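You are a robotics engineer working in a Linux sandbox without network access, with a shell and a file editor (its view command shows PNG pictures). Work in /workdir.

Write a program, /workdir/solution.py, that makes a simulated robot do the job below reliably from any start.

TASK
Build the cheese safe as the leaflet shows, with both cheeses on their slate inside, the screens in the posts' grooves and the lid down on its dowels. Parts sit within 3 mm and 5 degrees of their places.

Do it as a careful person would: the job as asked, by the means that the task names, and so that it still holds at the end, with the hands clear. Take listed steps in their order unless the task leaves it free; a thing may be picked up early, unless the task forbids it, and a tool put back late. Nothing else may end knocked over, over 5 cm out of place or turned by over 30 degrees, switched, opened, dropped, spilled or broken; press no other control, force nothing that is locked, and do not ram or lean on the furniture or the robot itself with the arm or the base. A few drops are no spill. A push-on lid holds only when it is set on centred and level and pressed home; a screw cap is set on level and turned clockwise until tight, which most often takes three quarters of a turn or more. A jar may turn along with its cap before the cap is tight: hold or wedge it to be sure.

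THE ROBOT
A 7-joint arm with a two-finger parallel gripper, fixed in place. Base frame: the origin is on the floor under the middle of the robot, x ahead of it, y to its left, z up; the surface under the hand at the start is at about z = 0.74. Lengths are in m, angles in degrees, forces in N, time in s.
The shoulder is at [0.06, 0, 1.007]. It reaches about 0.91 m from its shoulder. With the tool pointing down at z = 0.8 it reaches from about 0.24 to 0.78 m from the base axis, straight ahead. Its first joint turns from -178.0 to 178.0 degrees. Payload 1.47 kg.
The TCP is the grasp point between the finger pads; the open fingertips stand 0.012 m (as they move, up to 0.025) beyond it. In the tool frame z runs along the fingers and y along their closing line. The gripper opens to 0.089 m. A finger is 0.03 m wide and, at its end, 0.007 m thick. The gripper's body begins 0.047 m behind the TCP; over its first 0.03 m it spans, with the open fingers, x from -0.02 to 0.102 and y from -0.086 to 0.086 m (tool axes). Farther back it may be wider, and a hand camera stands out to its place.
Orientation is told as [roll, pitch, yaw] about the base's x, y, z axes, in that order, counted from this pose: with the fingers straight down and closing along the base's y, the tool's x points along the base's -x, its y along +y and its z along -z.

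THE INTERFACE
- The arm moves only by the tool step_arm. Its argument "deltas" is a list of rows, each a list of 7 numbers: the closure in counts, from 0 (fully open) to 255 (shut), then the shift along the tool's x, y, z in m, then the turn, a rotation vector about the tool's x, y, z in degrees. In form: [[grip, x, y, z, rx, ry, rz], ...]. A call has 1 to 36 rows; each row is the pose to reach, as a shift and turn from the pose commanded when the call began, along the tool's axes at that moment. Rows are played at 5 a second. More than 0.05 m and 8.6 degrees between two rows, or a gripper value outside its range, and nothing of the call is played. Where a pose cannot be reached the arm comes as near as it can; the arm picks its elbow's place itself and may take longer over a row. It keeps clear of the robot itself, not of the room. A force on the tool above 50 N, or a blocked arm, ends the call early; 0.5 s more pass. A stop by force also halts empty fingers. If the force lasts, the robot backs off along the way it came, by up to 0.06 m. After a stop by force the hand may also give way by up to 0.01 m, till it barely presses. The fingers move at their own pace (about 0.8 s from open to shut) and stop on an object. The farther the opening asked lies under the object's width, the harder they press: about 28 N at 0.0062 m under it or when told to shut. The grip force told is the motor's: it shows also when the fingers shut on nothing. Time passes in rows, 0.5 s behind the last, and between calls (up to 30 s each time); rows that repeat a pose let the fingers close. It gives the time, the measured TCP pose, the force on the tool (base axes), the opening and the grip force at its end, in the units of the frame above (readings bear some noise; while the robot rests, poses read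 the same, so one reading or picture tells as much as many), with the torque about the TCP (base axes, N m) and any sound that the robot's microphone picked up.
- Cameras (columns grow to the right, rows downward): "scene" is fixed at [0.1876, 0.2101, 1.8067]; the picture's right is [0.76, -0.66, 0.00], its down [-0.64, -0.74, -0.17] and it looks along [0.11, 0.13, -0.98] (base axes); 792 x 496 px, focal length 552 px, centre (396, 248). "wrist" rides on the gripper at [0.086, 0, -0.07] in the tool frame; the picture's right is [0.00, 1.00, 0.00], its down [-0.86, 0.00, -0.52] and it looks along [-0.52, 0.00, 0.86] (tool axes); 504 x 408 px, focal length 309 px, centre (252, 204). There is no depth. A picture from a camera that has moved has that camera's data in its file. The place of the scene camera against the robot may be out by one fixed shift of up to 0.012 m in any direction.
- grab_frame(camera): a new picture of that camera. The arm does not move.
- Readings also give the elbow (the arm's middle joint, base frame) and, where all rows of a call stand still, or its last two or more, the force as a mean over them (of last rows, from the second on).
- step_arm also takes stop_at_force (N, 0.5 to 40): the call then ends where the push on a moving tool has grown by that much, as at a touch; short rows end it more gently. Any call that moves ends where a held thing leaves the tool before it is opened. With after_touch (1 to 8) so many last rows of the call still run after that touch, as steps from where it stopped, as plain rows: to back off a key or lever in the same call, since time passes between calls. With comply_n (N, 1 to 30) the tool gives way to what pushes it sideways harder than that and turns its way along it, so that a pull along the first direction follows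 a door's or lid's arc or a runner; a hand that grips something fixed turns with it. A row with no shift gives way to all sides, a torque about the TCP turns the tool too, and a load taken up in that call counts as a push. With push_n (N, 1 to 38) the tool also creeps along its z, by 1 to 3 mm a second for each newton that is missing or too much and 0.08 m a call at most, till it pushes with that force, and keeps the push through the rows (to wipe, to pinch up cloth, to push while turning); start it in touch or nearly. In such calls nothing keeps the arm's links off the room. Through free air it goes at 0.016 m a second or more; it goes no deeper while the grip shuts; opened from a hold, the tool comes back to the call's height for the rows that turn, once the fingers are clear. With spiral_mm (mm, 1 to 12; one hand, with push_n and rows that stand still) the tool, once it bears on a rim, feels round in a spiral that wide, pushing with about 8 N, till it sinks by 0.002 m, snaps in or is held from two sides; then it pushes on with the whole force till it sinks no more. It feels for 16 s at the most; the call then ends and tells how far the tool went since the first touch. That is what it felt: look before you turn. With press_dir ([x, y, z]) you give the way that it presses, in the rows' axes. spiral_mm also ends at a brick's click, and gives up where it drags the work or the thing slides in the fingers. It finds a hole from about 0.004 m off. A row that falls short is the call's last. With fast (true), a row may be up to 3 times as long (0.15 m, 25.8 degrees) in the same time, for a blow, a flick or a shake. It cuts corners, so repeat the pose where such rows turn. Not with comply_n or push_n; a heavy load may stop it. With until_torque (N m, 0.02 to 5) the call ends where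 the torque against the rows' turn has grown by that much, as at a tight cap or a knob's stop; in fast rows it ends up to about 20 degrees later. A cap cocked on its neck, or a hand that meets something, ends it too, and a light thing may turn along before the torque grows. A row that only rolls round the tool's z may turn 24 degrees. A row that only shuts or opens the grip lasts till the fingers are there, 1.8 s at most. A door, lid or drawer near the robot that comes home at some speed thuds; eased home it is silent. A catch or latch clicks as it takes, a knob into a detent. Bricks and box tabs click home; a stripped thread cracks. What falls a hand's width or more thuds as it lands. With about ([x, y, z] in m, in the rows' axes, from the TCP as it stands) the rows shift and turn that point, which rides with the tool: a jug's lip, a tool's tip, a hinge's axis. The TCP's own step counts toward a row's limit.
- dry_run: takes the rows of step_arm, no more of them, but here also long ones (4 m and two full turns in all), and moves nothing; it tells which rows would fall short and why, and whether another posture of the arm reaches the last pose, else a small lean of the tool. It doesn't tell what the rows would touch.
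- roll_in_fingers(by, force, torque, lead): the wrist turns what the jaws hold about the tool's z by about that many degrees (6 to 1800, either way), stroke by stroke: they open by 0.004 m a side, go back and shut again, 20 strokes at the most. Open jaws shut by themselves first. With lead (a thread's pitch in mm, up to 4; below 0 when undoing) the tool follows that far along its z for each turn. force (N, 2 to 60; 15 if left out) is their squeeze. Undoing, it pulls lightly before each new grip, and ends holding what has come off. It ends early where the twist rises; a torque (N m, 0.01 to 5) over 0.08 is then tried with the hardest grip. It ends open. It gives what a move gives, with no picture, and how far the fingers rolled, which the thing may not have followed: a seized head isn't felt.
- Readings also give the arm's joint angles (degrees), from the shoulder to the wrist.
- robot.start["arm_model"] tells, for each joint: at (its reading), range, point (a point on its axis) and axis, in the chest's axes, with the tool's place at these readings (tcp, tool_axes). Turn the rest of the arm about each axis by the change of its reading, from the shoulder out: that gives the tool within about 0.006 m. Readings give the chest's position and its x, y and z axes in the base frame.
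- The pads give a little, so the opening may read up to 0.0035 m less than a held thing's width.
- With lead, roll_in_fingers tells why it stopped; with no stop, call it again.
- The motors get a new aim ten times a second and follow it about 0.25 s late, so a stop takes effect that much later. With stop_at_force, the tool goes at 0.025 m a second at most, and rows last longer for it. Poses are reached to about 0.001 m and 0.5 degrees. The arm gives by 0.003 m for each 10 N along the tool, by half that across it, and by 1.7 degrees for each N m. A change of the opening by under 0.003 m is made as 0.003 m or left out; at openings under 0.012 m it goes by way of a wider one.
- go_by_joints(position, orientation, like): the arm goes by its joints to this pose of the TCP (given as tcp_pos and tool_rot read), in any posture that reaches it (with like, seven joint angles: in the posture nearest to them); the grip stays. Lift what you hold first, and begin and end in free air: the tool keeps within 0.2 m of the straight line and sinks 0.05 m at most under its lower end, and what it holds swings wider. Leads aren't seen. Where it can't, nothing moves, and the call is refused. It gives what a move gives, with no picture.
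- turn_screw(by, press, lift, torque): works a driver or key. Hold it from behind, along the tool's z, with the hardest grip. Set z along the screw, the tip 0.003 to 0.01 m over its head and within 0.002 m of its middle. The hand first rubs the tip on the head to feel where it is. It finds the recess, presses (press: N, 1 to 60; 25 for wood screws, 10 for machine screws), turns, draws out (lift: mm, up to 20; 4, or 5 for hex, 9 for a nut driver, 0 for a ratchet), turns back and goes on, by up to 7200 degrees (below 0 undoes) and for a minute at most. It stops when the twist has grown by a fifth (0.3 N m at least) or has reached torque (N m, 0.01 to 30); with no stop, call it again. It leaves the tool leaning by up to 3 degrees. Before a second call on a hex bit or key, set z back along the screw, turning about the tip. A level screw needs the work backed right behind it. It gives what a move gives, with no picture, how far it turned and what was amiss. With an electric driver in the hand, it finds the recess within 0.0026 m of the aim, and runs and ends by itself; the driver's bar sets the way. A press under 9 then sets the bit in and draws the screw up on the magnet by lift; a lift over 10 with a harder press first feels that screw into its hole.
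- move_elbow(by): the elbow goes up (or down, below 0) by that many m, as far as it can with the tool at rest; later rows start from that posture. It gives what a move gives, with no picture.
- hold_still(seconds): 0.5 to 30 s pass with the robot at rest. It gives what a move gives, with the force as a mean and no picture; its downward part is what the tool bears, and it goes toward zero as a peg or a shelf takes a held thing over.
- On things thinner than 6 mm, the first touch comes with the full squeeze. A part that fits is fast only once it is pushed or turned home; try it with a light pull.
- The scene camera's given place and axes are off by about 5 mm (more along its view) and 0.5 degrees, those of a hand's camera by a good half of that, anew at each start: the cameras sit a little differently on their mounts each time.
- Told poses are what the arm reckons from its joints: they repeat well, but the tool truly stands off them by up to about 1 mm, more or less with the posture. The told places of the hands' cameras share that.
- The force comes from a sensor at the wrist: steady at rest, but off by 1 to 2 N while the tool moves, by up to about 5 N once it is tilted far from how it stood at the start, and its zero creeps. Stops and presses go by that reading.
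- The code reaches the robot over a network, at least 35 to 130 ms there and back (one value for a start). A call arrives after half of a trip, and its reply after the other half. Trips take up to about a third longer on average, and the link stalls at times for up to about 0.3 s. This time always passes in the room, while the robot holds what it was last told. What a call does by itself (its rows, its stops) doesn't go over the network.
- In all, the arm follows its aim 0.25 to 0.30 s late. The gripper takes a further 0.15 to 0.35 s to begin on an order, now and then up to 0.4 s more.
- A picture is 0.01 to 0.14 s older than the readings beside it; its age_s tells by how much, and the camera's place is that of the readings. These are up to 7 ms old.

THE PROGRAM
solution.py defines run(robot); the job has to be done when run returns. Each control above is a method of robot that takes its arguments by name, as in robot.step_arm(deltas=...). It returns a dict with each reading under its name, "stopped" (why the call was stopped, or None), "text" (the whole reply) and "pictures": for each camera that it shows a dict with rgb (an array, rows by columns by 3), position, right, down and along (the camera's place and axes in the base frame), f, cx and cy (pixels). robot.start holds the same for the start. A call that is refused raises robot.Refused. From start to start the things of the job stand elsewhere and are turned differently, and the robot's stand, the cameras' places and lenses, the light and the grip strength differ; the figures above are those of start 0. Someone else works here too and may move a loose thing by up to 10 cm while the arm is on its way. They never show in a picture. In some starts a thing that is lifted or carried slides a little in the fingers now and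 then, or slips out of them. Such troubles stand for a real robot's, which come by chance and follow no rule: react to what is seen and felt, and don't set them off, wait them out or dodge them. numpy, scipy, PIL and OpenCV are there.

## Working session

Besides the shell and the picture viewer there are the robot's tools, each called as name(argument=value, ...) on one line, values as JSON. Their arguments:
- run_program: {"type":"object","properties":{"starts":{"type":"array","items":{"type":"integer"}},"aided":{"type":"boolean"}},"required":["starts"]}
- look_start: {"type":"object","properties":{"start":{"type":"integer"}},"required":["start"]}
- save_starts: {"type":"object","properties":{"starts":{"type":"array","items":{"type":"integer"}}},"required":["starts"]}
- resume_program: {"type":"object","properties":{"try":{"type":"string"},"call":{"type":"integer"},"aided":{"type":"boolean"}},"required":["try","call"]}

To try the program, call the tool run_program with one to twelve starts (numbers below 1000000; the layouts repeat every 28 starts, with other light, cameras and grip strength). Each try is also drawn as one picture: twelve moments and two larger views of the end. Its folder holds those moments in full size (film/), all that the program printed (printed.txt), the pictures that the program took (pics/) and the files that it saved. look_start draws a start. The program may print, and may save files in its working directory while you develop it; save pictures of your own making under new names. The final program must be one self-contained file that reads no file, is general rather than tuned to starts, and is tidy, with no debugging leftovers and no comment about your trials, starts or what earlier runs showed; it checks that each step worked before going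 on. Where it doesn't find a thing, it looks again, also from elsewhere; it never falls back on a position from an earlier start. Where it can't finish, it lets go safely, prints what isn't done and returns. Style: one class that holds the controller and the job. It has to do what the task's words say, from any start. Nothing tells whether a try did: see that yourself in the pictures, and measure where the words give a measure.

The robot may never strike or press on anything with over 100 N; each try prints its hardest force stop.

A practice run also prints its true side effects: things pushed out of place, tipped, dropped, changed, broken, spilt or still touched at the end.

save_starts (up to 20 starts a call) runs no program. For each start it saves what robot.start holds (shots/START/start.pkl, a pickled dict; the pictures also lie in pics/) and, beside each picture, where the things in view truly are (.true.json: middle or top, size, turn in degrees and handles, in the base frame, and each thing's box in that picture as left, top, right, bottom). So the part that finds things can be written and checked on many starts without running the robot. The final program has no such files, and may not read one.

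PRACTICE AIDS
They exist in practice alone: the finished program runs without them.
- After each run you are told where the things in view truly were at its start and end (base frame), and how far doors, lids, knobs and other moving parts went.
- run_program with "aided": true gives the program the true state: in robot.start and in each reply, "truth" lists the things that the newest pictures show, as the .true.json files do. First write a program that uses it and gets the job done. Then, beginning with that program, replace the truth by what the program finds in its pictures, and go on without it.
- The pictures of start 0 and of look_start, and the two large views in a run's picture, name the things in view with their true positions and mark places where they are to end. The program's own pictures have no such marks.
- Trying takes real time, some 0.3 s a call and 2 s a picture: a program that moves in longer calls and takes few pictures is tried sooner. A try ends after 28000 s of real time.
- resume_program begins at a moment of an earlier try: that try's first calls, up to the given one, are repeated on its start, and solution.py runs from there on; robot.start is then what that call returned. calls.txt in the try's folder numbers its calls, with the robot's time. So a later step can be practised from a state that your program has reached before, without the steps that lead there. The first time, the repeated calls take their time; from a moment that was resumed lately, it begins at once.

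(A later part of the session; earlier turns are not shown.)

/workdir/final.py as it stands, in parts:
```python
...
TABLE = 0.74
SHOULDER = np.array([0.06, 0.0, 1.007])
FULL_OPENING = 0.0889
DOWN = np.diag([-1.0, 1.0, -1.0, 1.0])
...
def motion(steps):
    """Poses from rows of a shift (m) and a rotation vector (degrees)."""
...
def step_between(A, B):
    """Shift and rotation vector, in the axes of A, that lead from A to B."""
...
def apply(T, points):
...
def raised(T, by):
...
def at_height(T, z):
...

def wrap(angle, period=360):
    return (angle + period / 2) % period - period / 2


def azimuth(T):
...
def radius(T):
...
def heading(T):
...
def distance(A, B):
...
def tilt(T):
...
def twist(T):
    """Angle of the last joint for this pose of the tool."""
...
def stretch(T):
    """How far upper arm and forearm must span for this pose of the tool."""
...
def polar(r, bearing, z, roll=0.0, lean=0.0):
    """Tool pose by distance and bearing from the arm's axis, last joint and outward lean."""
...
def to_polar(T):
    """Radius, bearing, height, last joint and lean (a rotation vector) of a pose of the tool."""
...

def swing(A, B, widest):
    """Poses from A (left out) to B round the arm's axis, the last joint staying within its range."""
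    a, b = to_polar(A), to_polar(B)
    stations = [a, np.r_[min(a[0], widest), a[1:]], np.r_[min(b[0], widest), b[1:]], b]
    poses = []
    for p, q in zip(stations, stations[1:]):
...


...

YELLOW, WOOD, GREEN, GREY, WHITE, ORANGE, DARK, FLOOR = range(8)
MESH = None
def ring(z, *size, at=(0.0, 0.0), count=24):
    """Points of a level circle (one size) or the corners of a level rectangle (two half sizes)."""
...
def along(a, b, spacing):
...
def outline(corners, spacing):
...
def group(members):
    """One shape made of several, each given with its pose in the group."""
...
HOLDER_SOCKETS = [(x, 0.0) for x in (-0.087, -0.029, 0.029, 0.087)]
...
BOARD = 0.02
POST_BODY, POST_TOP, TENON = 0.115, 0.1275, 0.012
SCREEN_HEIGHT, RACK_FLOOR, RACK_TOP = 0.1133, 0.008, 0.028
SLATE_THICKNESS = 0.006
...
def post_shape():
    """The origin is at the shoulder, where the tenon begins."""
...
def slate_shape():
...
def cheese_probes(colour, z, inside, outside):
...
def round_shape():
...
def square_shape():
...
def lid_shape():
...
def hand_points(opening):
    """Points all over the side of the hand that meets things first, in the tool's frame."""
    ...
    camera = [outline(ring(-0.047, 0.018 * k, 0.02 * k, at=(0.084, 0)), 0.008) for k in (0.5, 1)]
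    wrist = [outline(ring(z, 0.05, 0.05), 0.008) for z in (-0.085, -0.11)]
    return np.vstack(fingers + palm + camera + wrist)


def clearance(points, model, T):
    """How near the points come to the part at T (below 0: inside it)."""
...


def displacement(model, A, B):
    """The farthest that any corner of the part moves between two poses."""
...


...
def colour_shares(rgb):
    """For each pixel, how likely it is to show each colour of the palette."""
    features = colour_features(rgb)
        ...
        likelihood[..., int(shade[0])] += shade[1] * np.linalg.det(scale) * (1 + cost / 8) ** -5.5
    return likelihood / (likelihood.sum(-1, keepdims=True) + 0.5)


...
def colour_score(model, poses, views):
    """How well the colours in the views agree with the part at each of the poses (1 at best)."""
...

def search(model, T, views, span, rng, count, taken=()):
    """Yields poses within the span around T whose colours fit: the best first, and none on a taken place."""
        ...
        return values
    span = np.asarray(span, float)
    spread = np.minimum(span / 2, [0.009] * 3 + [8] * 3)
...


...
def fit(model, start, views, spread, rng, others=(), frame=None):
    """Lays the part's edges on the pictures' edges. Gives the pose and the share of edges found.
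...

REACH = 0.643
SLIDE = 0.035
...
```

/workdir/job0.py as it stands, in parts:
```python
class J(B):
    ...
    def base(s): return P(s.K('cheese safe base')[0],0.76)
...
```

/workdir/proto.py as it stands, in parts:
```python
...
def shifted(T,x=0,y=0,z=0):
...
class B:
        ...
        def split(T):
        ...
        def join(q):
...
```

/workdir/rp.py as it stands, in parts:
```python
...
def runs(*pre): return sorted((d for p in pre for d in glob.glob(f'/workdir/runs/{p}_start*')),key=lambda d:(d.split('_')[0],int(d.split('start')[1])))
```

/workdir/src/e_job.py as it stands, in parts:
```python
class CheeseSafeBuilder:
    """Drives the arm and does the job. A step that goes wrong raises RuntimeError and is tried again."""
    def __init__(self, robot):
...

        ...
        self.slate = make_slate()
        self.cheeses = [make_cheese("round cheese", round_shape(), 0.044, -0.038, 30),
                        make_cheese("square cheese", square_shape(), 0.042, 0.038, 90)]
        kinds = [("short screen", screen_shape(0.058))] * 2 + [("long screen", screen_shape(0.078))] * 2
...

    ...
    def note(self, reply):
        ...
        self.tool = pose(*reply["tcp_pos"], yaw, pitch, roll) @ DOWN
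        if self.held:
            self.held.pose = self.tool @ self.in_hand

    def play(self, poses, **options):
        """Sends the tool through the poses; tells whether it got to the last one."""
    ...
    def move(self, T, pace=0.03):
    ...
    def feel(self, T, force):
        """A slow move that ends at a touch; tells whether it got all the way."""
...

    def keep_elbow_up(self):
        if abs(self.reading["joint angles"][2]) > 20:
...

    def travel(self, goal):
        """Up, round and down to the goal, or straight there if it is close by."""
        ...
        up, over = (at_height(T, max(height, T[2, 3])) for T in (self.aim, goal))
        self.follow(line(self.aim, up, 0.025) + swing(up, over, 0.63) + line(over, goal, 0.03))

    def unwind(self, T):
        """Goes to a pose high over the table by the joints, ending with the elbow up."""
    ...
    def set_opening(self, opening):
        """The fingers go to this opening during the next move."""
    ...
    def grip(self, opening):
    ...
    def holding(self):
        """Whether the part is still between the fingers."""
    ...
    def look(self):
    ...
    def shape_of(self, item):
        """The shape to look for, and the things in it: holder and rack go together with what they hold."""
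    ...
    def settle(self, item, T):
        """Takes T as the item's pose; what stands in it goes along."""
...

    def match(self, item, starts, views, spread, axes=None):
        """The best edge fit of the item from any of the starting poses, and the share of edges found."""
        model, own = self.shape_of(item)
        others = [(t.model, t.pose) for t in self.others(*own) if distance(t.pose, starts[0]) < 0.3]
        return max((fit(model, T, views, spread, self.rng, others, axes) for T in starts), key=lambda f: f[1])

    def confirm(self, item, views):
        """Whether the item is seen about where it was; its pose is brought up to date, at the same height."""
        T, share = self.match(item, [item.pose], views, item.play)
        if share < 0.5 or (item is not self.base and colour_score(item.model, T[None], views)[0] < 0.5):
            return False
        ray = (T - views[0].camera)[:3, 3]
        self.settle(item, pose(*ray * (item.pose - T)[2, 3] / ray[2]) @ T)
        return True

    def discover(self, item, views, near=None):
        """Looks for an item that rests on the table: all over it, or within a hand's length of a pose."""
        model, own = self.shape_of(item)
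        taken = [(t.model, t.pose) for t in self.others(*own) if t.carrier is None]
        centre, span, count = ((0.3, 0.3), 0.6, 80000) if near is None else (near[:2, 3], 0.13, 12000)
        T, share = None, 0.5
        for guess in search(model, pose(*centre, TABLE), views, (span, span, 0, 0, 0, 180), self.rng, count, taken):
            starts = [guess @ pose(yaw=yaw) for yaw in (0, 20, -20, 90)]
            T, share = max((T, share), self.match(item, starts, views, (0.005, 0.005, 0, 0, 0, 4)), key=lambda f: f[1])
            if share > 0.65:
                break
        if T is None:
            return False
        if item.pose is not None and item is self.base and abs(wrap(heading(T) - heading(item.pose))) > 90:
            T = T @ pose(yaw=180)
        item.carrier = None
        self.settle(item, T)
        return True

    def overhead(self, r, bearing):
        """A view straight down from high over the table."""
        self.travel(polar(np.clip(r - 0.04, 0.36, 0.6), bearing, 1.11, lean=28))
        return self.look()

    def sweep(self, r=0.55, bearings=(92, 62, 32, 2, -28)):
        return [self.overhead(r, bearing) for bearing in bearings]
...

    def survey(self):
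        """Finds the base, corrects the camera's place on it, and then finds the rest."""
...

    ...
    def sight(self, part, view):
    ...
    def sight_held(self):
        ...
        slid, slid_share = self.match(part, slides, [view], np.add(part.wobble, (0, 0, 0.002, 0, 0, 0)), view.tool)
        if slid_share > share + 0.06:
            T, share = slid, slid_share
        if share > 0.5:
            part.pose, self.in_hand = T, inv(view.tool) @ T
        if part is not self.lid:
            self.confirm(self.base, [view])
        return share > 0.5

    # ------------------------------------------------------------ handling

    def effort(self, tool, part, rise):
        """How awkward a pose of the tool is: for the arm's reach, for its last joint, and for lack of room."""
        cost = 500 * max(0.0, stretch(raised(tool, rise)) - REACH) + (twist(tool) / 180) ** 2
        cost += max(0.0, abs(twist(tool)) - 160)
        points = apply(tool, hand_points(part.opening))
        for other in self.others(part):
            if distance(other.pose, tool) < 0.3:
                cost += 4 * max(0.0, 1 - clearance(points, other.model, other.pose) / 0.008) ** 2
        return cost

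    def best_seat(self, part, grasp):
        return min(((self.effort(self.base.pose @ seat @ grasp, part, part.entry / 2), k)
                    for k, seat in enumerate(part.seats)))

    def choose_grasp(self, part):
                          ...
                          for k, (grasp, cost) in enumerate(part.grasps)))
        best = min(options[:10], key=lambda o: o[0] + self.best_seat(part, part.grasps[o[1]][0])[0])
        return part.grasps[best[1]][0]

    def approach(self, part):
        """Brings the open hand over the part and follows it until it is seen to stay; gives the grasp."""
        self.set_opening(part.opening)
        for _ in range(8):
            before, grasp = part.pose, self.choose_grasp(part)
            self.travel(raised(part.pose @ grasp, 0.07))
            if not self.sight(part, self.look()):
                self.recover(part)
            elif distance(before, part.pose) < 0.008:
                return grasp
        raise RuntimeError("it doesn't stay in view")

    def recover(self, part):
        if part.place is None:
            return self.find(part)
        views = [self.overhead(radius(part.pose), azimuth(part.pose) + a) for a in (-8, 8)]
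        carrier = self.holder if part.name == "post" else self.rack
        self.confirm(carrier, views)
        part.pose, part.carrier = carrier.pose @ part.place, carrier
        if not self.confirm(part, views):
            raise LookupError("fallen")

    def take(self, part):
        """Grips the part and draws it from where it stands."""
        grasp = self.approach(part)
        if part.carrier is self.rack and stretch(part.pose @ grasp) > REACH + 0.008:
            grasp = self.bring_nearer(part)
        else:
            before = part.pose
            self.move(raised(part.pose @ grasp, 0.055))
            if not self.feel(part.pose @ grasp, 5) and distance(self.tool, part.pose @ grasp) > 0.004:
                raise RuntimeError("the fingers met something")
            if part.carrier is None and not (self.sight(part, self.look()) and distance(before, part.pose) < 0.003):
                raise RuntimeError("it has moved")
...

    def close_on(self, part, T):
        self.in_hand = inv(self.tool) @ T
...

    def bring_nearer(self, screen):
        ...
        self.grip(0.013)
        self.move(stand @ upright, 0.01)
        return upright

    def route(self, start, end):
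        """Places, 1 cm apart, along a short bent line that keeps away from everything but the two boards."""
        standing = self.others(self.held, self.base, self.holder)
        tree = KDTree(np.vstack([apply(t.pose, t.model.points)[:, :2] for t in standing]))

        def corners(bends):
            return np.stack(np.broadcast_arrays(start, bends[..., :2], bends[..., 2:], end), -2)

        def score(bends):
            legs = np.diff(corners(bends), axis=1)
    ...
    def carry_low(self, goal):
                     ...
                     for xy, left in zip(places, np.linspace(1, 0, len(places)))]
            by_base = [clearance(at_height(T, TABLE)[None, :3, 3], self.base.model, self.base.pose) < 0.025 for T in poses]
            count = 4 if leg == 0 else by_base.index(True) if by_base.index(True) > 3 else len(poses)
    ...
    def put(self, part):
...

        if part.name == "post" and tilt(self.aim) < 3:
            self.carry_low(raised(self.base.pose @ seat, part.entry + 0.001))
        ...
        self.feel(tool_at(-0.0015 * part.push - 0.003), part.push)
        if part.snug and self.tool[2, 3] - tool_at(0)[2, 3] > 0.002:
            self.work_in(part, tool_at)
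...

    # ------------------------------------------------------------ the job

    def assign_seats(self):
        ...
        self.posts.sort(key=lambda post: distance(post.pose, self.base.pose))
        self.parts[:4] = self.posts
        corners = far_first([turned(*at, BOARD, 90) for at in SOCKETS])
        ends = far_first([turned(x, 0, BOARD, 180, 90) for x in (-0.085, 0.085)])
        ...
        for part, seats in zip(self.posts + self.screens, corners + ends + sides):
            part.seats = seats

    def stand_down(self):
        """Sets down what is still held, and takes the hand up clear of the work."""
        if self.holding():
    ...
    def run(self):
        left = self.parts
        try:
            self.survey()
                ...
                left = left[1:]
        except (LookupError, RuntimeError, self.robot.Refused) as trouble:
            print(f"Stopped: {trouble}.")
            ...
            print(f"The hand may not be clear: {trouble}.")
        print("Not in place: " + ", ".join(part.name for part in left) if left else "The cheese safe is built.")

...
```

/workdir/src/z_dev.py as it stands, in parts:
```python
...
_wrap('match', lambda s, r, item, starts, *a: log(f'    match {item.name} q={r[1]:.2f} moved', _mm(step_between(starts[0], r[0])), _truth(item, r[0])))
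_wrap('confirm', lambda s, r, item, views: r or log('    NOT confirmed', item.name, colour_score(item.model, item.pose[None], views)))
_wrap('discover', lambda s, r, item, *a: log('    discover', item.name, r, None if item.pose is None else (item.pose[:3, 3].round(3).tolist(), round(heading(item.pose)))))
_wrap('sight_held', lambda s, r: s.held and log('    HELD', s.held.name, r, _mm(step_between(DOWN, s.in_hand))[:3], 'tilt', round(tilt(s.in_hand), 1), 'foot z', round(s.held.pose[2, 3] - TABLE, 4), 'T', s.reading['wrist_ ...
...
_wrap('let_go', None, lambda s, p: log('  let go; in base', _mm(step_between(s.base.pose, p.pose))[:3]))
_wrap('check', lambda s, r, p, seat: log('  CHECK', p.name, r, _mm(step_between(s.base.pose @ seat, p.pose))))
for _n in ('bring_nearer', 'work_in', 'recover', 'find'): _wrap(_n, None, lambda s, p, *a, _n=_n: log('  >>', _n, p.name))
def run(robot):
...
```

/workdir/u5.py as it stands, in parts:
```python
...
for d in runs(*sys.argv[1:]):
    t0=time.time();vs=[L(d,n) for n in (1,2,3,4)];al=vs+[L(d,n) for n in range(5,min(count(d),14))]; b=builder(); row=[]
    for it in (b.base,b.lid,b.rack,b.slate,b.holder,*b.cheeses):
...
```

```bash
cd /workdir && cp -r src src_v1 && cat > ed.py <<'E'
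def sub(p,a,b):
    p='/workdir/src/'+p;s=open(p).read();assert s.count(a)==1,(p,a[:60],s.count(a));open(p,'w').write(s.replace(a,b))
def between(p,a,z,b):
    p='/workdir/src/'+p;s=open(p).read();assert s.count(a)==1,(p,a[:60],s.count(a));i=s.index(a);j=s.index(z,i) if z else len(s);open(p,'w').write(s[:i]+b+s[j:])
E
python - <<'E'
from ed import *
# ---- poses
sub('a_head.py','''def wrap(angle''','''def backed_off(tool, by):
    """The tool drawn back as nearly upward as the gap between its fingers runs."""
    way = (0, 0, 1) - tool[2, 1] * tool[:3, 1]
    return pose(*by * way / norm(way)) @ tool


def wrap(angle''')
sub('a_head.py','''    a, b = to_polar(A), to_polar(B)
    stations = [a, np.r_[min(a[0], widest), a[1:]], np.r_[min(b[0], widest), b[1:]], b]
''','''    def tucked_in(c):
        return np.r_[min(c[0], 0.63), c[1:4], c[4:] * 33 / max(33, norm(c[4:]))]
    a, b = to_polar(A), to_polar(B)
    stations = [a, tucked_in(a), tucked_in(b), b]
''')
sub('a_head.py','def swing(A, B, widest):','def swing(A, B):')
# ---- shapes
sub('b_shapes.py','DARK, FLOOR = range(8)','DARK, FLOOR, GROOVE = range(9)')
sub('b_shapes.py','for z in (-0.085, -0.11)]','for z in (-0.085, -0.11, -0.14, -0.17, -0.2, -0.24)]')
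between('b_shapes.py','def clearance(','def displacement','''def clearance(points, model, T, margin=0.0):
    """How near each point comes to the part at T, widened by the margin (below 0: inside it)."""
    depths = apply(inv(T), points) @ model.planes[:, :3].T + model.planes[:, 3]
    return np.maximum.reduceat(depths - margin * norm(model.planes[:, :2], axis=1), model.first_planes, 1).min(1)


''')
# ---- vision
sub('c_vision.py','''    """For each pixel, how likely it is to show each colour of the palette."""''','''    """For each pixel, how likely it is to show each colour of the palette, and a narrow dark groove."""''')
sub('c_vision.py','''    return likelihood / (likelihood.sum(-1, keepdims=True) + 0.5)''','''    darker = cv2.morphologyEx(features[..., 2], cv2.MORPH_BLACKHAT, cv2.getStructuringElement(cv2.MORPH_ELLIPSE, (13, 13)))
    return np.dstack([likelihood / (likelihood.sum(-1, keepdims=True) + 0.5), np.clip(2.5 * darker - 0.15, 0, 1)])''')
between('c_vision.py','def search(','    span = np.asarray','''def search(model, T, views, span, rng, count, possible):
    """Yields possible poses within the span around T whose colours fit, the best first."""
    def score(steps):
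        values = []
        for poses in np.array_split(T @ motion(steps), len(steps) // 4000 + 1):
            agreement = colour_score(model, poses, views)
            agreement[agreement > 0.3] *= possible(poses[agreement > 0.3])
            values.append(agreement)
        return np.concatenate(values)
''')
# ---- parts
between('d_parts.py','REACH = 0.643',None,'''REACH, FOLDED = 0.643, 0.2
SLIDE = 0.035
ON_TABLE = (0.003, 0.003, 0.0008, 0, 0, 2)


def thing(name, model, carrier=None, place=None, play=ON_TABLE):
    """Something on the table.

    carrier, place: what it stands in, and where in that it starts.
    play: how far its pose may differ from the expected one, along and about level axes.
    """
    return SimpleNamespace(name=name, model=model, carrier=carrier, place=place, play=play,
                           pose=None, home=None, seats=[], rests=[])


def part_from(item, **handling):
    """A thing that is built in.

    grasps: poses of the tool in the part's frame, each with a cost.
    width, opening, squeeze: its size between the pads, and the openings to come with and to hold with.
    wobble: how far it may shift in the fingers, along and about the tool's axes.
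    draw: the straight pull that frees it from where it stands.
    seats: its equally good places in the base's frame.
    approach, entry: heights over its seat for the first and the last look.
    push: the force that seats it; slack: how far over its seat it may then seem to stop.
    snug: whether it goes into or onto something.
    rests: the ways in which it may lie after a fall.
    """
    vars(item).update(handling, seat=None, lost=False)
    return item


def rest(model, height, slope, attitude=np.eye(4), probes=None):
    """The shape in an attitude to what it rests on, which may be up to so high and so steep."""
    lying = group([(model, attitude)])
    lying.probes = probes or lying.probes
    return SimpleNamespace(model=lying, attitude=attitude, height=height, slope=slope)


def grasps_from_above(height, turn, leans, lift=0.0):
    return [(pose(z=height + lift * abs(lean) / 20, yaw=yaw, pitch=lean) @ DOWN, abs(lean) / 10)
            for yaw in range(0, 360, turn) for lean in sorted({*leans, *(-a for a in leans)})]


def grasps_lying(attitude, x, gap, leans):
    """Grasps on a part that lies with its top toward +x, the fingertips this gap over what it lies on."""
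    heights = gap + 0.024 * np.cos(np.radians(leans)) + 0.015 * np.sin(np.radians(leans))
    return [(inv(attitude) @ pose(x, 0, z, pitch=lean) @ pose(yaw=yaw) @ DOWN, cost)
            for lean, z in zip(leans, heights) for yaw, cost in ((180, 2), (0, 3))]


def turned(x, y, z, turn, first=0):
    return [pose(x, y, z, yaw) for yaw in range(first, first + 360, turn)]


def make_posts(holder):
    model, lying = post_shape(), pose(-POST_BODY / 2, 0, 0.012, pitch=90)
    groove, *ribs = (along((-0.052, y, 0.023), (0.052, y, 0.023), 0.01) for y in (0, -0.008, 0.008))
    probes = [(GROOVE, 1.5, groove), (GROOVE, -1, np.vstack(ribs)), (WOOD, 1.5, np.vstack(ribs))]
    return [part_from(
        thing("post", model, holder, pose(*at, BOARD), (0.0015, 0.0015, 0.0003, 0.5, 0.5, 1)),
        grasps=grasps_from_above(0.091, 90, (0, 8, 16)) + grasps_lying(lying, 0.025, 0.003, (0, 30, 45)),
        width=0.024, opening=0.042, squeeze=0, wobble=(0.0015, 0.0007, 0.001, 0.3, 1, 0.7), draw=0.018,
        approach=0.02 + SLIDE, entry=0.017, push=8, slack=0.0023, snug=True,
        rests=[rest(model, 0.03, 15, lying, probes), rest(model, 0.03, 30)]) for at in HOLDER_SOCKETS]


def make_slate():
    model = slate_shape()
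    return part_from(
        thing("slate", model), grasps=grasps_from_above(0.067, 90, (0, 15)),
        width=0.018, opening=0.045, squeeze=0, wobble=(0.002, 0.001, 0.001, 0.7, 1.5, 3), draw=0.02,
        seats=turned(0, 0, BOARD, 180), approach=POST_TOP + 0.02, entry=0.012, push=4, slack=0.0025, snug=False,
        rests=[rest(model, 0.07, 40)])


def make_cheese(name, model, colour, width, x, turn):
    lying = pose(-model.corners[:, 2].max() / 2, 0, width / 2, pitch=90)
    probes = cheese_probes(colour, 0.02, outline(ring(0.028, 0.009, 0.016), 0.008), outline(ring(0.02, 0.028, 0.034), 0.012))
    return part_from(
        thing(name, model), grasps=grasps_from_above(0.026, turn, (0, 12, 24), 0.003) + grasps_lying(lying, 0, 0.01, (0,)),
        width=width, opening=0.068, squeeze=width - 0.0018, wobble=(0.002, 0.001, 0.001, 1, 1.5, 1), draw=0.02,
        seats=turned(x, 0, BOARD + SLATE_THICKNESS, turn), approach=0.085, entry=0.012, push=3, slack=0.0025, snug=False,
        rests=[rest(model, 0.06, 25), rest(model, 0.04, 20, lying, probes)])


def make_screen(name, model, rack, slot):
    return part_from(
        thing(name, model, rack, pose(0, slot, RACK_FLOOR), (0.003, 0.001, 0.0003, 0.7, 0.1, 0.5)),
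        grasps=grasps_from_above(SCREEN_HEIGHT - 0.011, 180, (0, 12)),
        width=0.006, opening=0.022, squeeze=0, wobble=(0.001, 0.0006, 0.0004, 0.3, 0.5, 0.5), draw=0.026,
        approach=POST_TOP + 0.025, entry=POST_TOP + 0.005, push=10, slack=0.008, snug=True,
        rests=[rest(model, 0.04, 35)])


def make_lid():
    model = lid_shape()
    return part_from(
        thing("lid", model), grasps=grasps_from_above(0.045, 30, (0, 8, 16, 24, 32), 0.003),
        width=0.03, opening=0.06, squeeze=0, wobble=(0.002, 0.001, 0.001, 0.7, 1.5, 2), draw=0.02,
        seats=turned(0, 0, BOARD + POST_BODY, 180), approach=0.02 + SLIDE, entry=0.017, push=12, slack=0.0023, snug=True,
        rests=[rest(model, 0.16, 40)])
''')
# ---- job
J='e_job.py'
sub(J,'round_shape(), 0.044','round_shape(), WHITE, 0.044');sub(J,'square_shape(), 0.042','square_shape(), ORANGE, 0.042')
between(J,'''        if self.held:
            return top + SLIDE''','    def keep_elbow_up','''        points = hand_points(0)
        if self.held:
            points = np.vstack([points, apply(self.in_hand, self.held.model.corners)])
        return top + (SLIDE if self.held else 0.025) - (points @ T[2, :3]).min()

''')
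sub(J,'swing(up, over, 0.63)','swing(up, over)')
between(J,'    def match(self','    def survey','''    def match(self, item, starts, views, spread, axes=None):
        """The best edge fit of the item from any of the starting poses, and the share of edges found."""
        model, own = self.shape_of(item)
        others = [(t.model, t.pose) for t in self.others(*own) if distance(t.pose, starts[0]) < 0.3]
        if axes is None:
            axes = pose(*starts[0][:3, 3], heading(starts[0]))
        return max((fit(model, T, views, spread, self.rng, others, axes) for T in starts), key=lambda f: f[1])

    def confirm(self, item, views, play=None):
        """Whether the item is seen about where it was; its pose is brought up to date, at the same height."""
        T, share = self.match(item, [item.pose], views, play or item.play)
        if share < 0.5 or (item is not self.base and share + colour_score(item.model, T[None], views)[0] < 1.05):
            return False
        ray = sum((T - view.camera)[:3, 3] for view in views)
        self.settle(item, pose(*ray * (item.pose - T)[2, 3] / ray[2]) @ T)
        return True

    def sightings(self, item, views, near):
        """Yields fits of the item: at its known places, flat on the table, and in any way it may have fallen."""
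        model, own = self.shape_of(item)
        rests = [rest(model, 0, 0)]
        if item.home is not None:
            rests += item.rests
            for T in (item.home, self.base.pose @ item.seats[0]):
                yield self.match(item, [T], views, item.play)
        centre, span, count = ((0.3, 0.3), 0.6, 80000) if near is None else (near[:2, 3], 0.14, 40000)
        for way in rests:
            def possible(poses):
                cores = apply(poses @ way.attitude, np.array([(0, 0, 0.005)]))[:, 0]
                room = [clearance(cores, t.model, t.pose, 0.008) > 0 for t in self.others(*own)]
                return np.all([norm(cores[:, :2] - SHOULDER[:2], axis=1) < 0.9, *room], 0)
            free = way.height > 0
            spans = (span, span, way.height / 2, way.slope, way.slope, 180)
            spread = (0.005, 0.005, 0.004 * free, 4 * free, 4 * free, 4)
            for guess in search(way.model, pose(*centre, TABLE + way.height / 2), views, spans, self.rng, count, possible):
                level = pose(*guess[:3, 3], heading(guess))
                starts = [T @ pose(yaw=yaw) @ way.attitude for T in [level, guess][:1 + free] for yaw in (0, 25, -25, 90, 180)]
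                yield self.match(item, starts, views, spread, level)

    def discover(self, item, views, near=None):
        """Looks for an item all over the views, or within a hand's length of a pose."""
        T, share = None, 0.52
        for sighting in self.sightings(item, views, near):
            if sighting[1] > share + 0.03:
                T, share = sighting
            if share > 0.8:
                break
        if T is None:
            return False
        if item.pose is not None and item is self.base and abs(wrap(heading(T) - heading(item.pose))) > 90:
            T = T @ pose(yaw=180)
        item.carrier = None
        self.settle(item, T)
        return True

    def overhead(self, r, bearing):
        """A view straight down from high over the table."""
        goal = polar(np.clip(r - 0.04, 0.36, 0.6), bearing, 1.11, lean=28)
        if abs(self.reading["joint angles"][4]) > 45:
            self.move(at_height(self.aim, 1.08))
            self.unwind(goal)
        else:
            self.travel(goal)
        return self.look()

    def look_round(self, T):
        """Views of a place from above and from both sides."""
        self.set_opening(FULL_OPENING)
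        views = [self.overhead(radius(T), azimuth(T))]
        for roll in (-100, 100):
            self.travel(polar(np.clip(radius(T), 0.34, 0.63), azimuth(T), 0.98, roll) @ pose(0.07))
            views.append(self.look())
        return views

    def sweep(self, r=0.55, bearings=(92, 62, 32, 2, -28)):
        return [self.overhead(r, bearing) for bearing in bearings]

    def find(self, item):
        """Looks for an item round its last place, then over the whole table from two distances."""
        def seen_closely():
            return item.pose is not None and self.discover(item, self.look_round(item.pose), item.pose)
        sweeps = ((0.48, (-25, -5, 15, 35, 55, 75, 95)), (0.64, (105, 85, 65, 45, 25, 5, -15)))
        if not (seen_closely() or any(self.discover(item, self.sweep(*sweep)) and seen_closely() for sweep in sweeps)):
            raise LookupError(f"the {item.name} is nowhere to be seen")

''')
between(J,'''        if slid_share > share + 0.06:''','    # ------------------------------------------------------------ handling','''        if slid_share > share + 0.06:
            T, share = slid, slid_share
        if share < 0.6:
            swung = [view.tool @ pose(z=0.012, pitch=a) @ pose(z=-0.012) @ self.in_hand for a in range(-32, 33, 4)]
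            T, share = max((T, share), self.match(part, swung, [view], np.multiply(part.wobble, 2), view.tool), key=lambda f: f[1])
        if share > 0.5:
            part.pose, self.in_hand = T, inv(view.tool) @ T
        self.sight_base(part, view)
        return share > 0.5

    def sight_base(self, part, view):
        """Posts and screens are lined up with the base as seen in the same view; other parts hide it."""
        if part.snug and part is not self.lid:
            self.confirm(self.base, [view])

    def refind_base(self, views):
        if not self.confirm(self.base, views, (0.005, 0.005, 0, 0, 0, 2)):
            self.discover(self.base, views, self.base.pose)

''')
between(J,'    def effort(self','    def best_seat','''    def effort(self, tool, part, rise):
        """How awkward a pose of the tool is: for the arm's reach, for its wrist, and for lack of room."""
        lean = np.degrees(np.arccos(np.clip(-tool[2, 2], -1, 1)))
        cost = 500 * max(0.0, stretch(raised(tool, rise)) - REACH, FOLDED - stretch(tool))
        cost += (twist(tool) / 180) ** 2 + max(0.0, abs(twist(tool)) - 160 + lean / 3) + (lean / 50) ** 4
        points = apply(tool, hand_points(part.opening))
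        cost += 2000 * max(0.0, TABLE + 0.003 - points[:, 2].min())
        for other in self.others(part):
            if distance(other.pose, tool) < 0.35:
                cost += 4 * max(0.0, 1 - clearance(points, other.model, other.pose).min() / 0.008) ** 2
        return cost

''')
sub(J,"o[0] + self.best_seat(part, part.grasps[o[1]][0])[0])","o[0] + min(30, self.best_seat(part, part.grasps[o[1]][0])[0]))")
between(J,'    def approach(self','    def close_on','''    def approach(self, part):
        """Brings the open hand over the part and follows it until it is seen to stay; gives the grasp."""
        for _ in range(5):
            if part.lost:
                self.find(part)
            before, grasp = part.pose, self.choose_grasp(part)
            self.set_opening(part.opening)
            self.travel(backed_off(part.pose @ grasp, 0.07))
            part.lost = not self.sight(part, self.look())
            if not part.lost and distance(before, part.pose) < 0.008:
                return grasp
        raise RuntimeError("it doesn't stay in view")

    def take(self, part):
        """Grips the part and draws it from where it stands."""
        grasp = self.approach(part)
        if "screen" in part.name and tilt(part.pose) < 3 and stretch(part.pose @ grasp) > REACH + 0.008:
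            self.bring_nearer(part)
        else:
            before = part.pose
            self.move(backed_off(part.pose @ grasp, 0.055))
            if not self.feel(part.pose @ grasp, 5) and distance(self.tool, part.pose @ grasp) > 0.004:
                raise RuntimeError("the fingers met something")
            if part.place is None and not (self.sight(part, self.look()) and distance(before, part.pose) < 0.003):
                raise RuntimeError("it has moved")
        self.close_on(part, part.pose)
        if not self.feel(raised(self.aim, part.draw), 15) and self.holding():
            self.feel(raised(self.aim, part.draw), 25)
        part.carrier = None
        if not self.holding():
            raise RuntimeError("it slipped out")

''')
sub(J,'''        self.move(stand @ upright, 0.01)
        return upright
''','''        self.move(stand @ upright, 0.01)

    def lay_flat(self, cheese):
        """Tips a cheese that was taken standing on its side down onto the place where it was at first."""
        tools = [polar(radius(cheese.home), azimuth(cheese.home), TABLE + 0.028, roll) @ pose(pitch=62)
                 for roll in range(-120, 121, 20)]
        tool = min(tools, key=lambda T: self.effort(T, cheese, 0.05))
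        self.travel(raised(tool, 0.03))
        self.feel(raised(tool, -0.004), 3)
        self.let_go(cheese)
        cheese.lost = True
''')
sub(J,"self.base.model, self.base.pose) < 0.025 for T in poses]","self.base.model, self.base.pose)[0] < 0.025 for T in poses]")
sub(J,'''if part.name == "post" and tilt(self.aim) < 3:''','''if part.name == "post" and max(tilt(self.aim), tilt(part.pose)) < 4:''')
between(J,'''        if part.snug and self.tool[2, 3] - tool_at(0)[2, 3] > 0.002:''','    # ------------------------------------------------------------ the job','''        if part.snug and self.tool[2, 3] - tool_at(0)[2, 3] > part.slack:
            self.work_in(part, tool_at)
        if not self.holding():
            raise RuntimeError("it slipped out")
        if abs(self.tool[2, 3] - tool_at(0)[2, 3]) > 2 * part.slack:
            self.move(tool_at(part.approach), 0.01)
            raise RuntimeError("it doesn't go home")
        self.let_go(part)
        part.carrier, part.seat = self.base, seat

    def work_in(self, part, tool_at):
        """The part stopped short of its seat: feels round for the way in, and presses."""
        self.sight_held()
        if self.tool[2, 3] - tool_at(0)[2, 3] > part.slack:
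            down = (-self.aim[2, :3]).tolist()
            self.play([self.aim] * 2, push_n=part.push + 6, spiral_mm=3, press_dir=down)
            self.aim = self.tool
            self.feel(tool_at(-0.0015 * part.push - 0.003), part.push)

    def let_go(self, part):
        self.held = None
        self.grip(part.opening)
        self.move(backed_off(self.aim, 0.07), 0.015)

    def sits(self, part, views):
        """Whether the part, let go of, is seen in its seat."""
        target = self.base.pose @ part.seat
        spread = (0.002, 0.002, 0.002, 0.7, 0.7, 1) if part.snug else (0.002, 0.002, 0, 0, 0, 2)
        part.pose, share = self.match(part, [target], views, spread)
        part.lost = share < 0.5
        off = step_between(target, part.pose)
        return not part.lost and norm(off[:3]) < (0.002 if len(views) == 1 else 0.0025) and norm(off[3:]) < 3.5

    def misplaced(self, parts):
        """Looks the work over from three sides; gives those of the parts that don't sit right."""
        views = self.look_round(self.base.pose)
        self.refind_base(views)
        return [part for part in parts if not self.sits(part, views)]

    def attempt(self, part):
        """One go at taking a part and putting it in its place; tells whether it is then seen there."""
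        if not self.holding():
            self.take(part)
        if "cheese" in part.name and tilt(self.in_hand) > 60:
            self.lay_flat(part)
            return False
        self.put(part)
        view = self.look()
        self.sight_base(part, view)
        return self.sits(part, [view]) or not self.misplaced([part])

    def regroup(self, part):
        """After a mishap: frees the hand if the part is gone, and sees whether the base has been shifted."""
        if not self.holding():
            self.let_go(part)
            part.lost = True
        if self.held is not self.lid:
            self.refind_base([self.overhead(radius(self.base.pose), azimuth(self.base.pose))])

    def install(self, part):
        troubled = False
        for _ in range(10):
            try:
                if troubled:
                    self.regroup(part)
                troubled = False
                if self.attempt(part):
                    return
            except RuntimeError as mishap:
                print(f"{part.name}: {mishap}; trying again")
                troubled = True
        raise LookupError(f"the {part.name} won't go into its place")

''')
between(J,'        left = self.parts\n','        except (LookupError','''        steps = [self.posts, [self.slate], self.cheeses, self.screens, [self.lid]]
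        try:
            self.survey()
            self.assign_seats()
            while steps:
                for part in steps[0]:
                    self.install(part)
                for part in self.misplaced(steps[0]):
                    self.install(part)
                steps.pop(0)
''')
sub(J,'''        print("Not in place: " + ", ".join(part.name for part in left) if left else "The cheese safe is built.")''','''        left = dict.fromkeys(part.name for step in steps for part in step)
        print("Not done: " + ", ".join(left) if left else "The cheese safe is built.")''')
sub(J,"        self.parts[:4] = self.posts\n","")
sub(J,"            part.seats = seats\n","            part.seats = seats\n        for part in self.parts:\n            part.home = part.pose\n")
# ---- dev
Z='z_dev.py'
sub(Z,"_wrap('check', lambda s, r, p, seat: log('  CHECK', p.name, r, _mm(step_between(s.base.pose @ seat, p.pose))))","_wrap('sits', lambda s, r, p, views: log('  CHECK', len(views), p.name, r, _mm(step_between(s.base.pose @ p.seat, p.pose))))")
sub(Z,"'recover', 'find')","'lay_flat', 'find')")
sub(Z,"lambda s, r, item, views: r or","lambda s, r, item, views, *a: r or")
sub(Z,"round(heading(item.pose)))))","round(heading(item.pose)), round(tilt(item.pose)), _truth(item, item.pose))))")
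E
cat > src/y_drop.py <<'E'


# ======== development only: opens the fingers on the way, to practise the recovery
_D = SimpleNamespace(rng=None, left={}, names=DROP_NAMES, each=DROP_EACH, only=DROP_ONLY)
_play0, _install0, _mis0 = CheeseSafeBuilder.play, CheeseSafeBuilder.install, CheeseSafeBuilder.misplaced
def _dplay(self, poses, **k):
    p = self.held
    if _D.rng is None and self.base.pose is not None: _D.rng = np.random.default_rng(int(abs(self.base.pose[0, 3]) * 1e6))
    if p and any(n in p.name for n in _D.names) and _D.left.setdefault(id(p), _D.each) > 0 and norm((poses[-1] - self.aim)[:2, 3]) > 0.06 and tilt(self.in_hand) < 35 and (p.name != 'post' or _D.rng.random() < .7):
        _D.left[id(p)] -= 1
        cut = int(_D.rng.uniform(.25, .9) * len(poses)) + 1
        rows = [[self.closure if i < cut else max(0, round(255 * (1 - (p.width + .008) / FULL_OPENING))), T] for i, T in enumerate(poses[:cut + 4])]
        for f in range(0, len(rows), 30):
            self.note(self.robot.step_arm(deltas=[[c, *map(float, step_between(self.aim, T))] for c, T in rows[f:f + 30]], **k)); self.aim = self.tool
        self.grip(p.width + .008); self.play([self.aim] * 4)
        raise RuntimeError('PRACTICE DROP')
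    return _play0(self, poses, **k)
CheeseSafeBuilder.play = _dplay
if _D.only:
    CheeseSafeBuilder.install = lambda s, p: _install0(s, p) if any(n in p.name for n in _D.only) else None
    CheeseSafeBuilder.misplaced = lambda s, ps: _mis0(s, ps) if all(p.seat is not None for p in ps) else []
E
cat > build.sh <<'E'
#!/bin/bash
# build.sh [final | drop "names" each "only"]
cd /workdir; cat src/[a-e]_*.py > final.py
if [ "$1" = final ]; then cp final.py solution.py
elif [ "$1" = drop ]; then (cat final.py; echo "DROP_NAMES, DROP_EACH, DROP_ONLY = '$2'.split(), $3, '$4'.split()"; cat src/y_drop.py src/z_dev.py) > solution.py
else cat final.py src/z_dev.py > solution.py; fi
python -c "import ast;ast.parse(open('solution.py').read())" && wc -l final.py
E
./build.sh drop "post slate cheese" 1 "post slate cheese"; sed -i 's/for n in (1,2,3,4)\]/for n in (1,2,3,4,5)]/' u5.py; timeout 300 python u5.py 018 2>&1 | cut -c1-230
```

```text
1269 final.py
start11 base c0.98 q[0.91] e1 | lid c1.02 q[0.94] e1 | n rack c0.97 q[0.9] e2 | slate c1.02 q[0.94] e0 | holder c0.90 q[0.89] e1 | cheese c1.02 q[0.97] e1 | cheese c1.02 q[0.89] e2 19
start12 base c0.99 q[0.9] e0 | lid c1.02 q[0.97] e0 | n rack c0.94 q[0.87] e1 | slate c1.02 q[0.96] e0 | holder c0.94 q[0.82] e1 | cheese c1.01 q[0.87] e1 | cheese c1.01 q[0.8] e0 18
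start13 base c0.99 q[0.91] e1 | lid c1.02 q[0.98] e1 | n rack c0.97 q[0.87] e1 | slate c1.00 q[0.96] e1 | holder c0.95 q[0.84] e1 | cheese c1.01 q[0.91] e2 | cheese c1.02 q[0.92] e1 21
start14 base c0.99 q[0.97] e1 | lid c1.02 q[0.9] e1 | n rack c0.91 q[0.84] e0 | slate c1.01 q[0.96] e1 | holder c0.94 q[0.85] e1 | cheese c1.02 q[0.96] e1 | cheese c1.02 q[0.82] e1 26
start15 base c1.00 q[0.91] e1 | lid c1.00 q[0.83] e1 | n rack c1.00 q[0.81] e1 | slate c1.00 q[0.95] e0 | holder c0.94 q[0.84] e1 | cheese c0.96 q[0.87] e1 | cheese c1.02 q[0.77, 0.07, 0.08] e1 27
start16 base c0.97 q[0.96] e1 | lid c0.99 q[0.87] e1 | n rack c0.97 q[0.89] e0 | slate c1.01 q[0.98] e0 | holder c0.94 q[0.9] e1 | cheese c1.02 q[0.91] e1 | cheese c1.03 q[0.87] e0 23
start17 base c0.99 q[0.96] e0 | lid c1.01 q[0.94] e1 | n rack c1.00 q[0.89] e0 | slate c1.01 q[0.97] e1 | holder c0.92 q[0.83] e0 | cheese c1.03 q[0.97] e0 | cheese c1.02 q[0.91] e1 24
start18 base c0.99 q[0.91] e0 | lid c1.02 q[0.97] e1 | n rack c0.96 q[0.88] e1 | slate c1.02 q[0.98] e0 | holder c0.94 q[0.86] e1 | cheese c1.02 q[0.9] e0 | cheese c1.00 q[0.71, 0.04, 0.06] e1 29
start19 base c1.00 q[0.9] e0 | lid c1.02 q[0.97] e1 | n rack c0.98 q[0.89] e0 | slate c1.01 q[0.97] e0 | holder c0.94 q[0.81] e1 | cheese c1.02 q[0.91] e0 | cheese c1.02 q[0.92] e0 25
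start20 base c0.99 q[0.94] e1 | lid c1.02 q[0.96] e1 | n rack c0.95 q[0.87] e1 | slate c1.01 q[0.97] e1 | holder c0.94 q[0.89] e0 | cheese c1.02 q[0.92] e1 | cheese c1.02 q[0.84] e2 26
start21 base c0.99 q[0.9] e0 | lid c1.00 q[0.94] e0 | n rack c0.98 q[0.8, 0.63, 0.8] e0 | slate c1.02 q[0.96] e1 | holder c0.90 q[0.84] e0 | cheese c1.03 q[0.97] e0 | cheese c1.01 q[0.78, 0.05, 0.1] e1 36
start22 base c0.99 q[0.96] e0 | lid c1.02 q[0.97] e0 | n rack c0.96 q[0.89] e0 | slate c1.02 q[0.96] e0 | holder c0.94 q[0.87] e0 | cheese c1.02 q[0.95] e1 | cheese c1.02 q[0.94] e1 22
```

run_program(starts=[11,14,16], aided=true)

```text
start 11: the program ran to its end; ended at 737 s after 344 calls; force stops 2, the hardest at 92 N; side effects: none; picture: runs/019_start11/film.png
truly, at the start (base frame, m): cheese safe base middle [0.351, 0.339, 0.75], turned -123.0 degrees; grooved post middle [0.061, 0.526, 0.818], turned -50.0 degrees; grooved post middle [0.098, 0.482, 0.818], turned -50.0 degrees; grooved post middle [0.135, 0.437, 0.818], turned -50.0 degrees; grooved post middle [0.173, 0.393, 0.818], turned -50.0 degrees; short screen middle [0.179, 0.526, 0.805], turned -39.0 degrees; short screen middle [0.204, 0.557, 0.805], turned -39.0 degrees; long screen middle [0.229, 0.588, 0.805], turned -39.0 degrees; long screen middle [0.254, 0.619, 0.805], turned -39.0 degrees; cheese slate middle [0.452, 0.112, 0.775], turned -43.0 degrees; round cheese middle [0.567, 0.05, 0.755], turned 64.0 degrees; square cheese middle [0.729, 0.131, 0.753], turned 78.0 degrees; cheese safe lid middle [0.62, 0.274, 0.762], turned -36.0 degrees; cheese safe leaflet middle [0.63, 0.567, 0.873], turned -37.0 degrees; screen holder middle [0.216, 0.572, 0.754], turned -39.0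 degrees; post holder middle [0.117, 0.459, 0.75], turned -50.0 degrees
truly, at the end (base frame, m): cheese safe base middle [0.351, 0.338, 0.75], turned -123.0 degrees; grooved post middle [0.093, 0.521, 0.818], turned -51.0 degrees; grooved post middle [0.254, 0.493, 0.76], turned -19.0 degrees; grooved post middle [0.341, 0.445, 0.818], turned -123.0 degrees; grooved post middle [0.451, 0.375, 0.818], turned -33.0 degrees; short screen middle [0.18, 0.531, 0.805], turned -38.0 degrees; short screen middle [0.201, 0.565, 0.805], turned -38.0 degrees; long screen middle [0.232, 0.592, 0.805], turned -38.0 degrees; long screen middle [0.256, 0.623, 0.805], turned -38.0 degrees; cheese slate middle [0.452, 0.112, 0.775], turned -43.0 degrees; round cheese middle [0.567, 0.05, 0.755], turned 64.0 degrees; square cheese middle [0.729, 0.131, 0.753], turned 78.0 degrees; cheese safe lid middle [0.62, 0.274, 0.762], turned -36.0 degrees; screen holder middle [0.219, 0.576, 0.754], turned -38.0 degrees; post holder middle [0.148, 0.453, 0.75], turned -51.0 degrees; cheese safe leaflet middle [0.63, 0.567, 0.873], turned -37.0 degrees
post: PRACTICE DROP; trying again
post: PRACTICE DROP; trying again
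post: the arm was stopped (stopped in row 10: the force on the tool passed its limit at 51 N (the readings are from after the stop); the commanded pose is now the measured one); trying again
post: the arm was stopped (stopped in row 13: the force on the tool passed its limit at 92 N (the readings are from after the stop); the commanded pose is now the measured one); trying again
post: PRACTICE DROP; trying again
post: the fingers met something; trying again
post: the fingers met something; trying again
post: the fingers met something; trying again
post: the fingers met something; trying again
post: the fingers met something; trying again
post: the fingers met something; trying again
post: the fingers met something; trying again
post: the fingers met something; trying again
post: the fingers met something; trying again
Stopped: the post won't go into its place.
Not done: post, slate, round cheese, square cheese, short screen, long screen, lid

start 14: the program ran to its end; ended at 511 s after 206 calls; force stops 1, the hardest at 79 N; side effects: none; picture: runs/019_start14/film.png
truly, at the start (base frame, m): cheese safe base middle [0.366, 0.494, 0.75], turned 33.0 degrees; grooved post middle [-0.084, 0.595, 0.818], turned -40.0 degrees; grooved post middle [-0.04, 0.557, 0.818], turned -40.0 degrees; grooved post middle [0.004, 0.52, 0.818], turned -40.0 degrees; grooved post middle [0.048, 0.482, 0.818], turned -40.0 degrees; short screen middle [0.131, 0.651, 0.805], turned -51.0 degrees; short screen middle [0.162, 0.676, 0.805], turned -51.0 degrees; long screen middle [0.193, 0.701, 0.805], turned -51.0 degrees; long screen middle [0.225, 0.726, 0.805], turned -51.0 degrees; cheese slate middle [0.407, 0.152, 0.775], turned -35.0 degrees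; round cheese middle [0.548, 0.084, 0.755], turned 26.0 degrees; square cheese middle [0.512, 0.207, 0.753], turned 174.0 degrees; cheese safe lid middle [0.607, 0.311, 0.762], turned -44.0 degrees
truly, at the end (base frame, m): cheese safe base middle [0.366, 0.494, 0.75], turned 33.0 degrees; grooved post middle [-0.085, 0.595, 0.818], turned -40.0 degrees; grooved post middle [-0.04, 0.557, 0.818], turned -40.0 degrees; grooved post middle [0.003, 0.519, 0.818], turned -41.0 degrees; grooved post middle [0.383, 0.589, 0.83], turned -61.0 degrees; short screen middle [0.131, 0.651, 0.805], turned -51.0 degrees; short screen middle [0.162, 0.676, 0.805], turned -51.0 degrees; long screen middle [0.193, 0.701, 0.805], turned -51.0 degrees; long screen middle [0.225, 0.726, 0.805], turned -51.0 degrees; cheese slate middle [0.407, 0.152, 0.775], turned -35.0 degrees; round cheese middle [0.548, 0.084, 0.755], turned 26.0 degrees; square cheese middle [0.512, 0.207, 0.753], turned 174.0 degrees; cheese safe lid middle [0.607, 0.311, 0.762], turned -44.0 degrees; post holder middle [-0.018, 0.538, 0.75], turned -40.0 degrees; screen holder middle [0.178, 0.688, 0.754], turned -51.0 degrees
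post: PRACTICE DROP; trying again
post: the arm was stopped (stopped in row 19: the force on the tool passed its limit at 79 N (the readings are from after the stop); the commanded pose is now the measured one); trying again
post: the arm was stopped (stopped in row 6: the arm was blocked (arm near the robot's body); the commanded pose is now the measured one); trying again
post: the arm was stopped (stopped in row 2: the arm was blocked (arm near the robot's body); the commanded pose is now the measured one); trying again
post: the arm was stopped (stopped in row 2: the arm was blocked (arm near the robot's body); the commanded pose is now the measured one); trying again
post: the arm was stopped (stopped in row 2: the arm was blocked (arm near the robot's body); the commanded pose is now the measured one); trying again
post: the arm was stopped (stopped in row 2: the arm was blocked (arm near the robot's body); the commanded pose is now the measured one); trying again
post: the arm was stopped (stopped in row 2: the arm was blocked (arm near the robot's body); the commanded pose is now the measured one); trying again
post: the arm was stopped (stopped in row 2: the arm was blocked (arm near the robot's body); the commanded pose is now the measured one); trying again
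post: the arm was stopped (stopped in row 2: the arm was blocked (arm near the robot's body); the commanded pose is now the measured one); trying again
Stopped: the post won't go into its place.
The hand may not be clear: the arm was stopped (stopped in row 1: the arm was blocked (arm near the robot's body); the commanded pose is now the measured one).
Not done: post, slate, round cheese, square cheese, short screen, long screen, lid

start 16: the program ran to its end; ended at 415 s after 203 calls; force stops 0; side effects: none; picture: runs/019_start16/film.png
truly, at the start (base frame, m): cheese safe base middle [0.416, 0.263, 0.75], turned 15.0 degrees; grooved post middle [0.248, 0.566, 0.818], turned -92.0 degrees; grooved post middle [0.245, 0.508, 0.818], turned -92.0 degrees; grooved post middle [0.243, 0.45, 0.818], turned -92.0 degrees; grooved post middle [0.241, 0.392, 0.818], turned -92.0 degrees; short screen middle [0.384, 0.502, 0.805], turned -72.0 degrees; short screen middle [0.422, 0.515, 0.805], turned -72.0 degrees; long screen middle [0.46, 0.527, 0.805], turned -72.0 degrees; long screen middle [0.498, 0.539, 0.805], turned -72.0 degrees; cheese slate middle [0.508, 0.039, 0.775], turned 6.0 degrees; round cheese middle [0.416, -0.124, 0.755], turned 70.0 degrees; square cheese middle [0.547, -0.122, 0.753], turned 147.0 degrees; cheese safe lid middle [0.757, 0.051, 0.762], turned 10.0 degrees; screen holder middle [0.441, 0.521, 0.754], turned -72.0 degrees; cheese safe leaflet middle [0.725, 0.398, 0.873], turned -67.0 degrees; post holder middle [0.244, 0.479, 0.75], turned -92.0 degrees
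truly, at the end (base frame, m): cheese safe base middle [0.416, 0.263, 0.75], turned 15.0 degrees; grooved post middle [0.248, 0.566, 0.818], turned -92.0 degrees; grooved post middle [0.245, 0.508, 0.818], turned -92.0 degrees; grooved post middle [0.391, 0.394, 0.752], turned -90.0 degrees; grooved post middle [0.482, 0.347, 0.818], turned -165.0 degrees; short screen middle [0.384, 0.502, 0.805], turned -72.0 degrees; short screen middle [0.421, 0.521, 0.805], turned -72.0 degrees; long screen middle [0.46, 0.527, 0.805], turned -72.0 degrees; long screen middle [0.498, 0.54, 0.805], turned -72.0 degrees; cheese slate middle [0.508, 0.039, 0.775], turned 6.0 degrees; round cheese middle [0.416, -0.124, 0.755], turned 70.0 degrees; square cheese middle [0.547, -0.122, 0.753], turned 147.0 degrees; cheese safe lid middle [0.757, 0.051, 0.762], turned 10.0 degrees; screen holder middle [0.441, 0.521, 0.754], turned -72.0 degrees; post holder middle [0.244, 0.479, 0.75], turned -92.0 degrees; cheese safe leaflet middle [0.725, 0.398, 0.873], turned -67.0 degrees
post: PRACTICE DROP; trying again
post: the fingers met something; trying again
post: the fingers met something; trying again
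post: the fingers met something; trying again
post: the fingers met something; trying again
post: the fingers met something; trying again
post: the fingers met something; trying again
post: the fingers met something; trying again
post: the fingers met something; trying again
post: the fingers met something; trying again
Stopped: the post won't go into its place.
Not done: post, slate, round cheese, square cheese, short screen, long screen, lid
```

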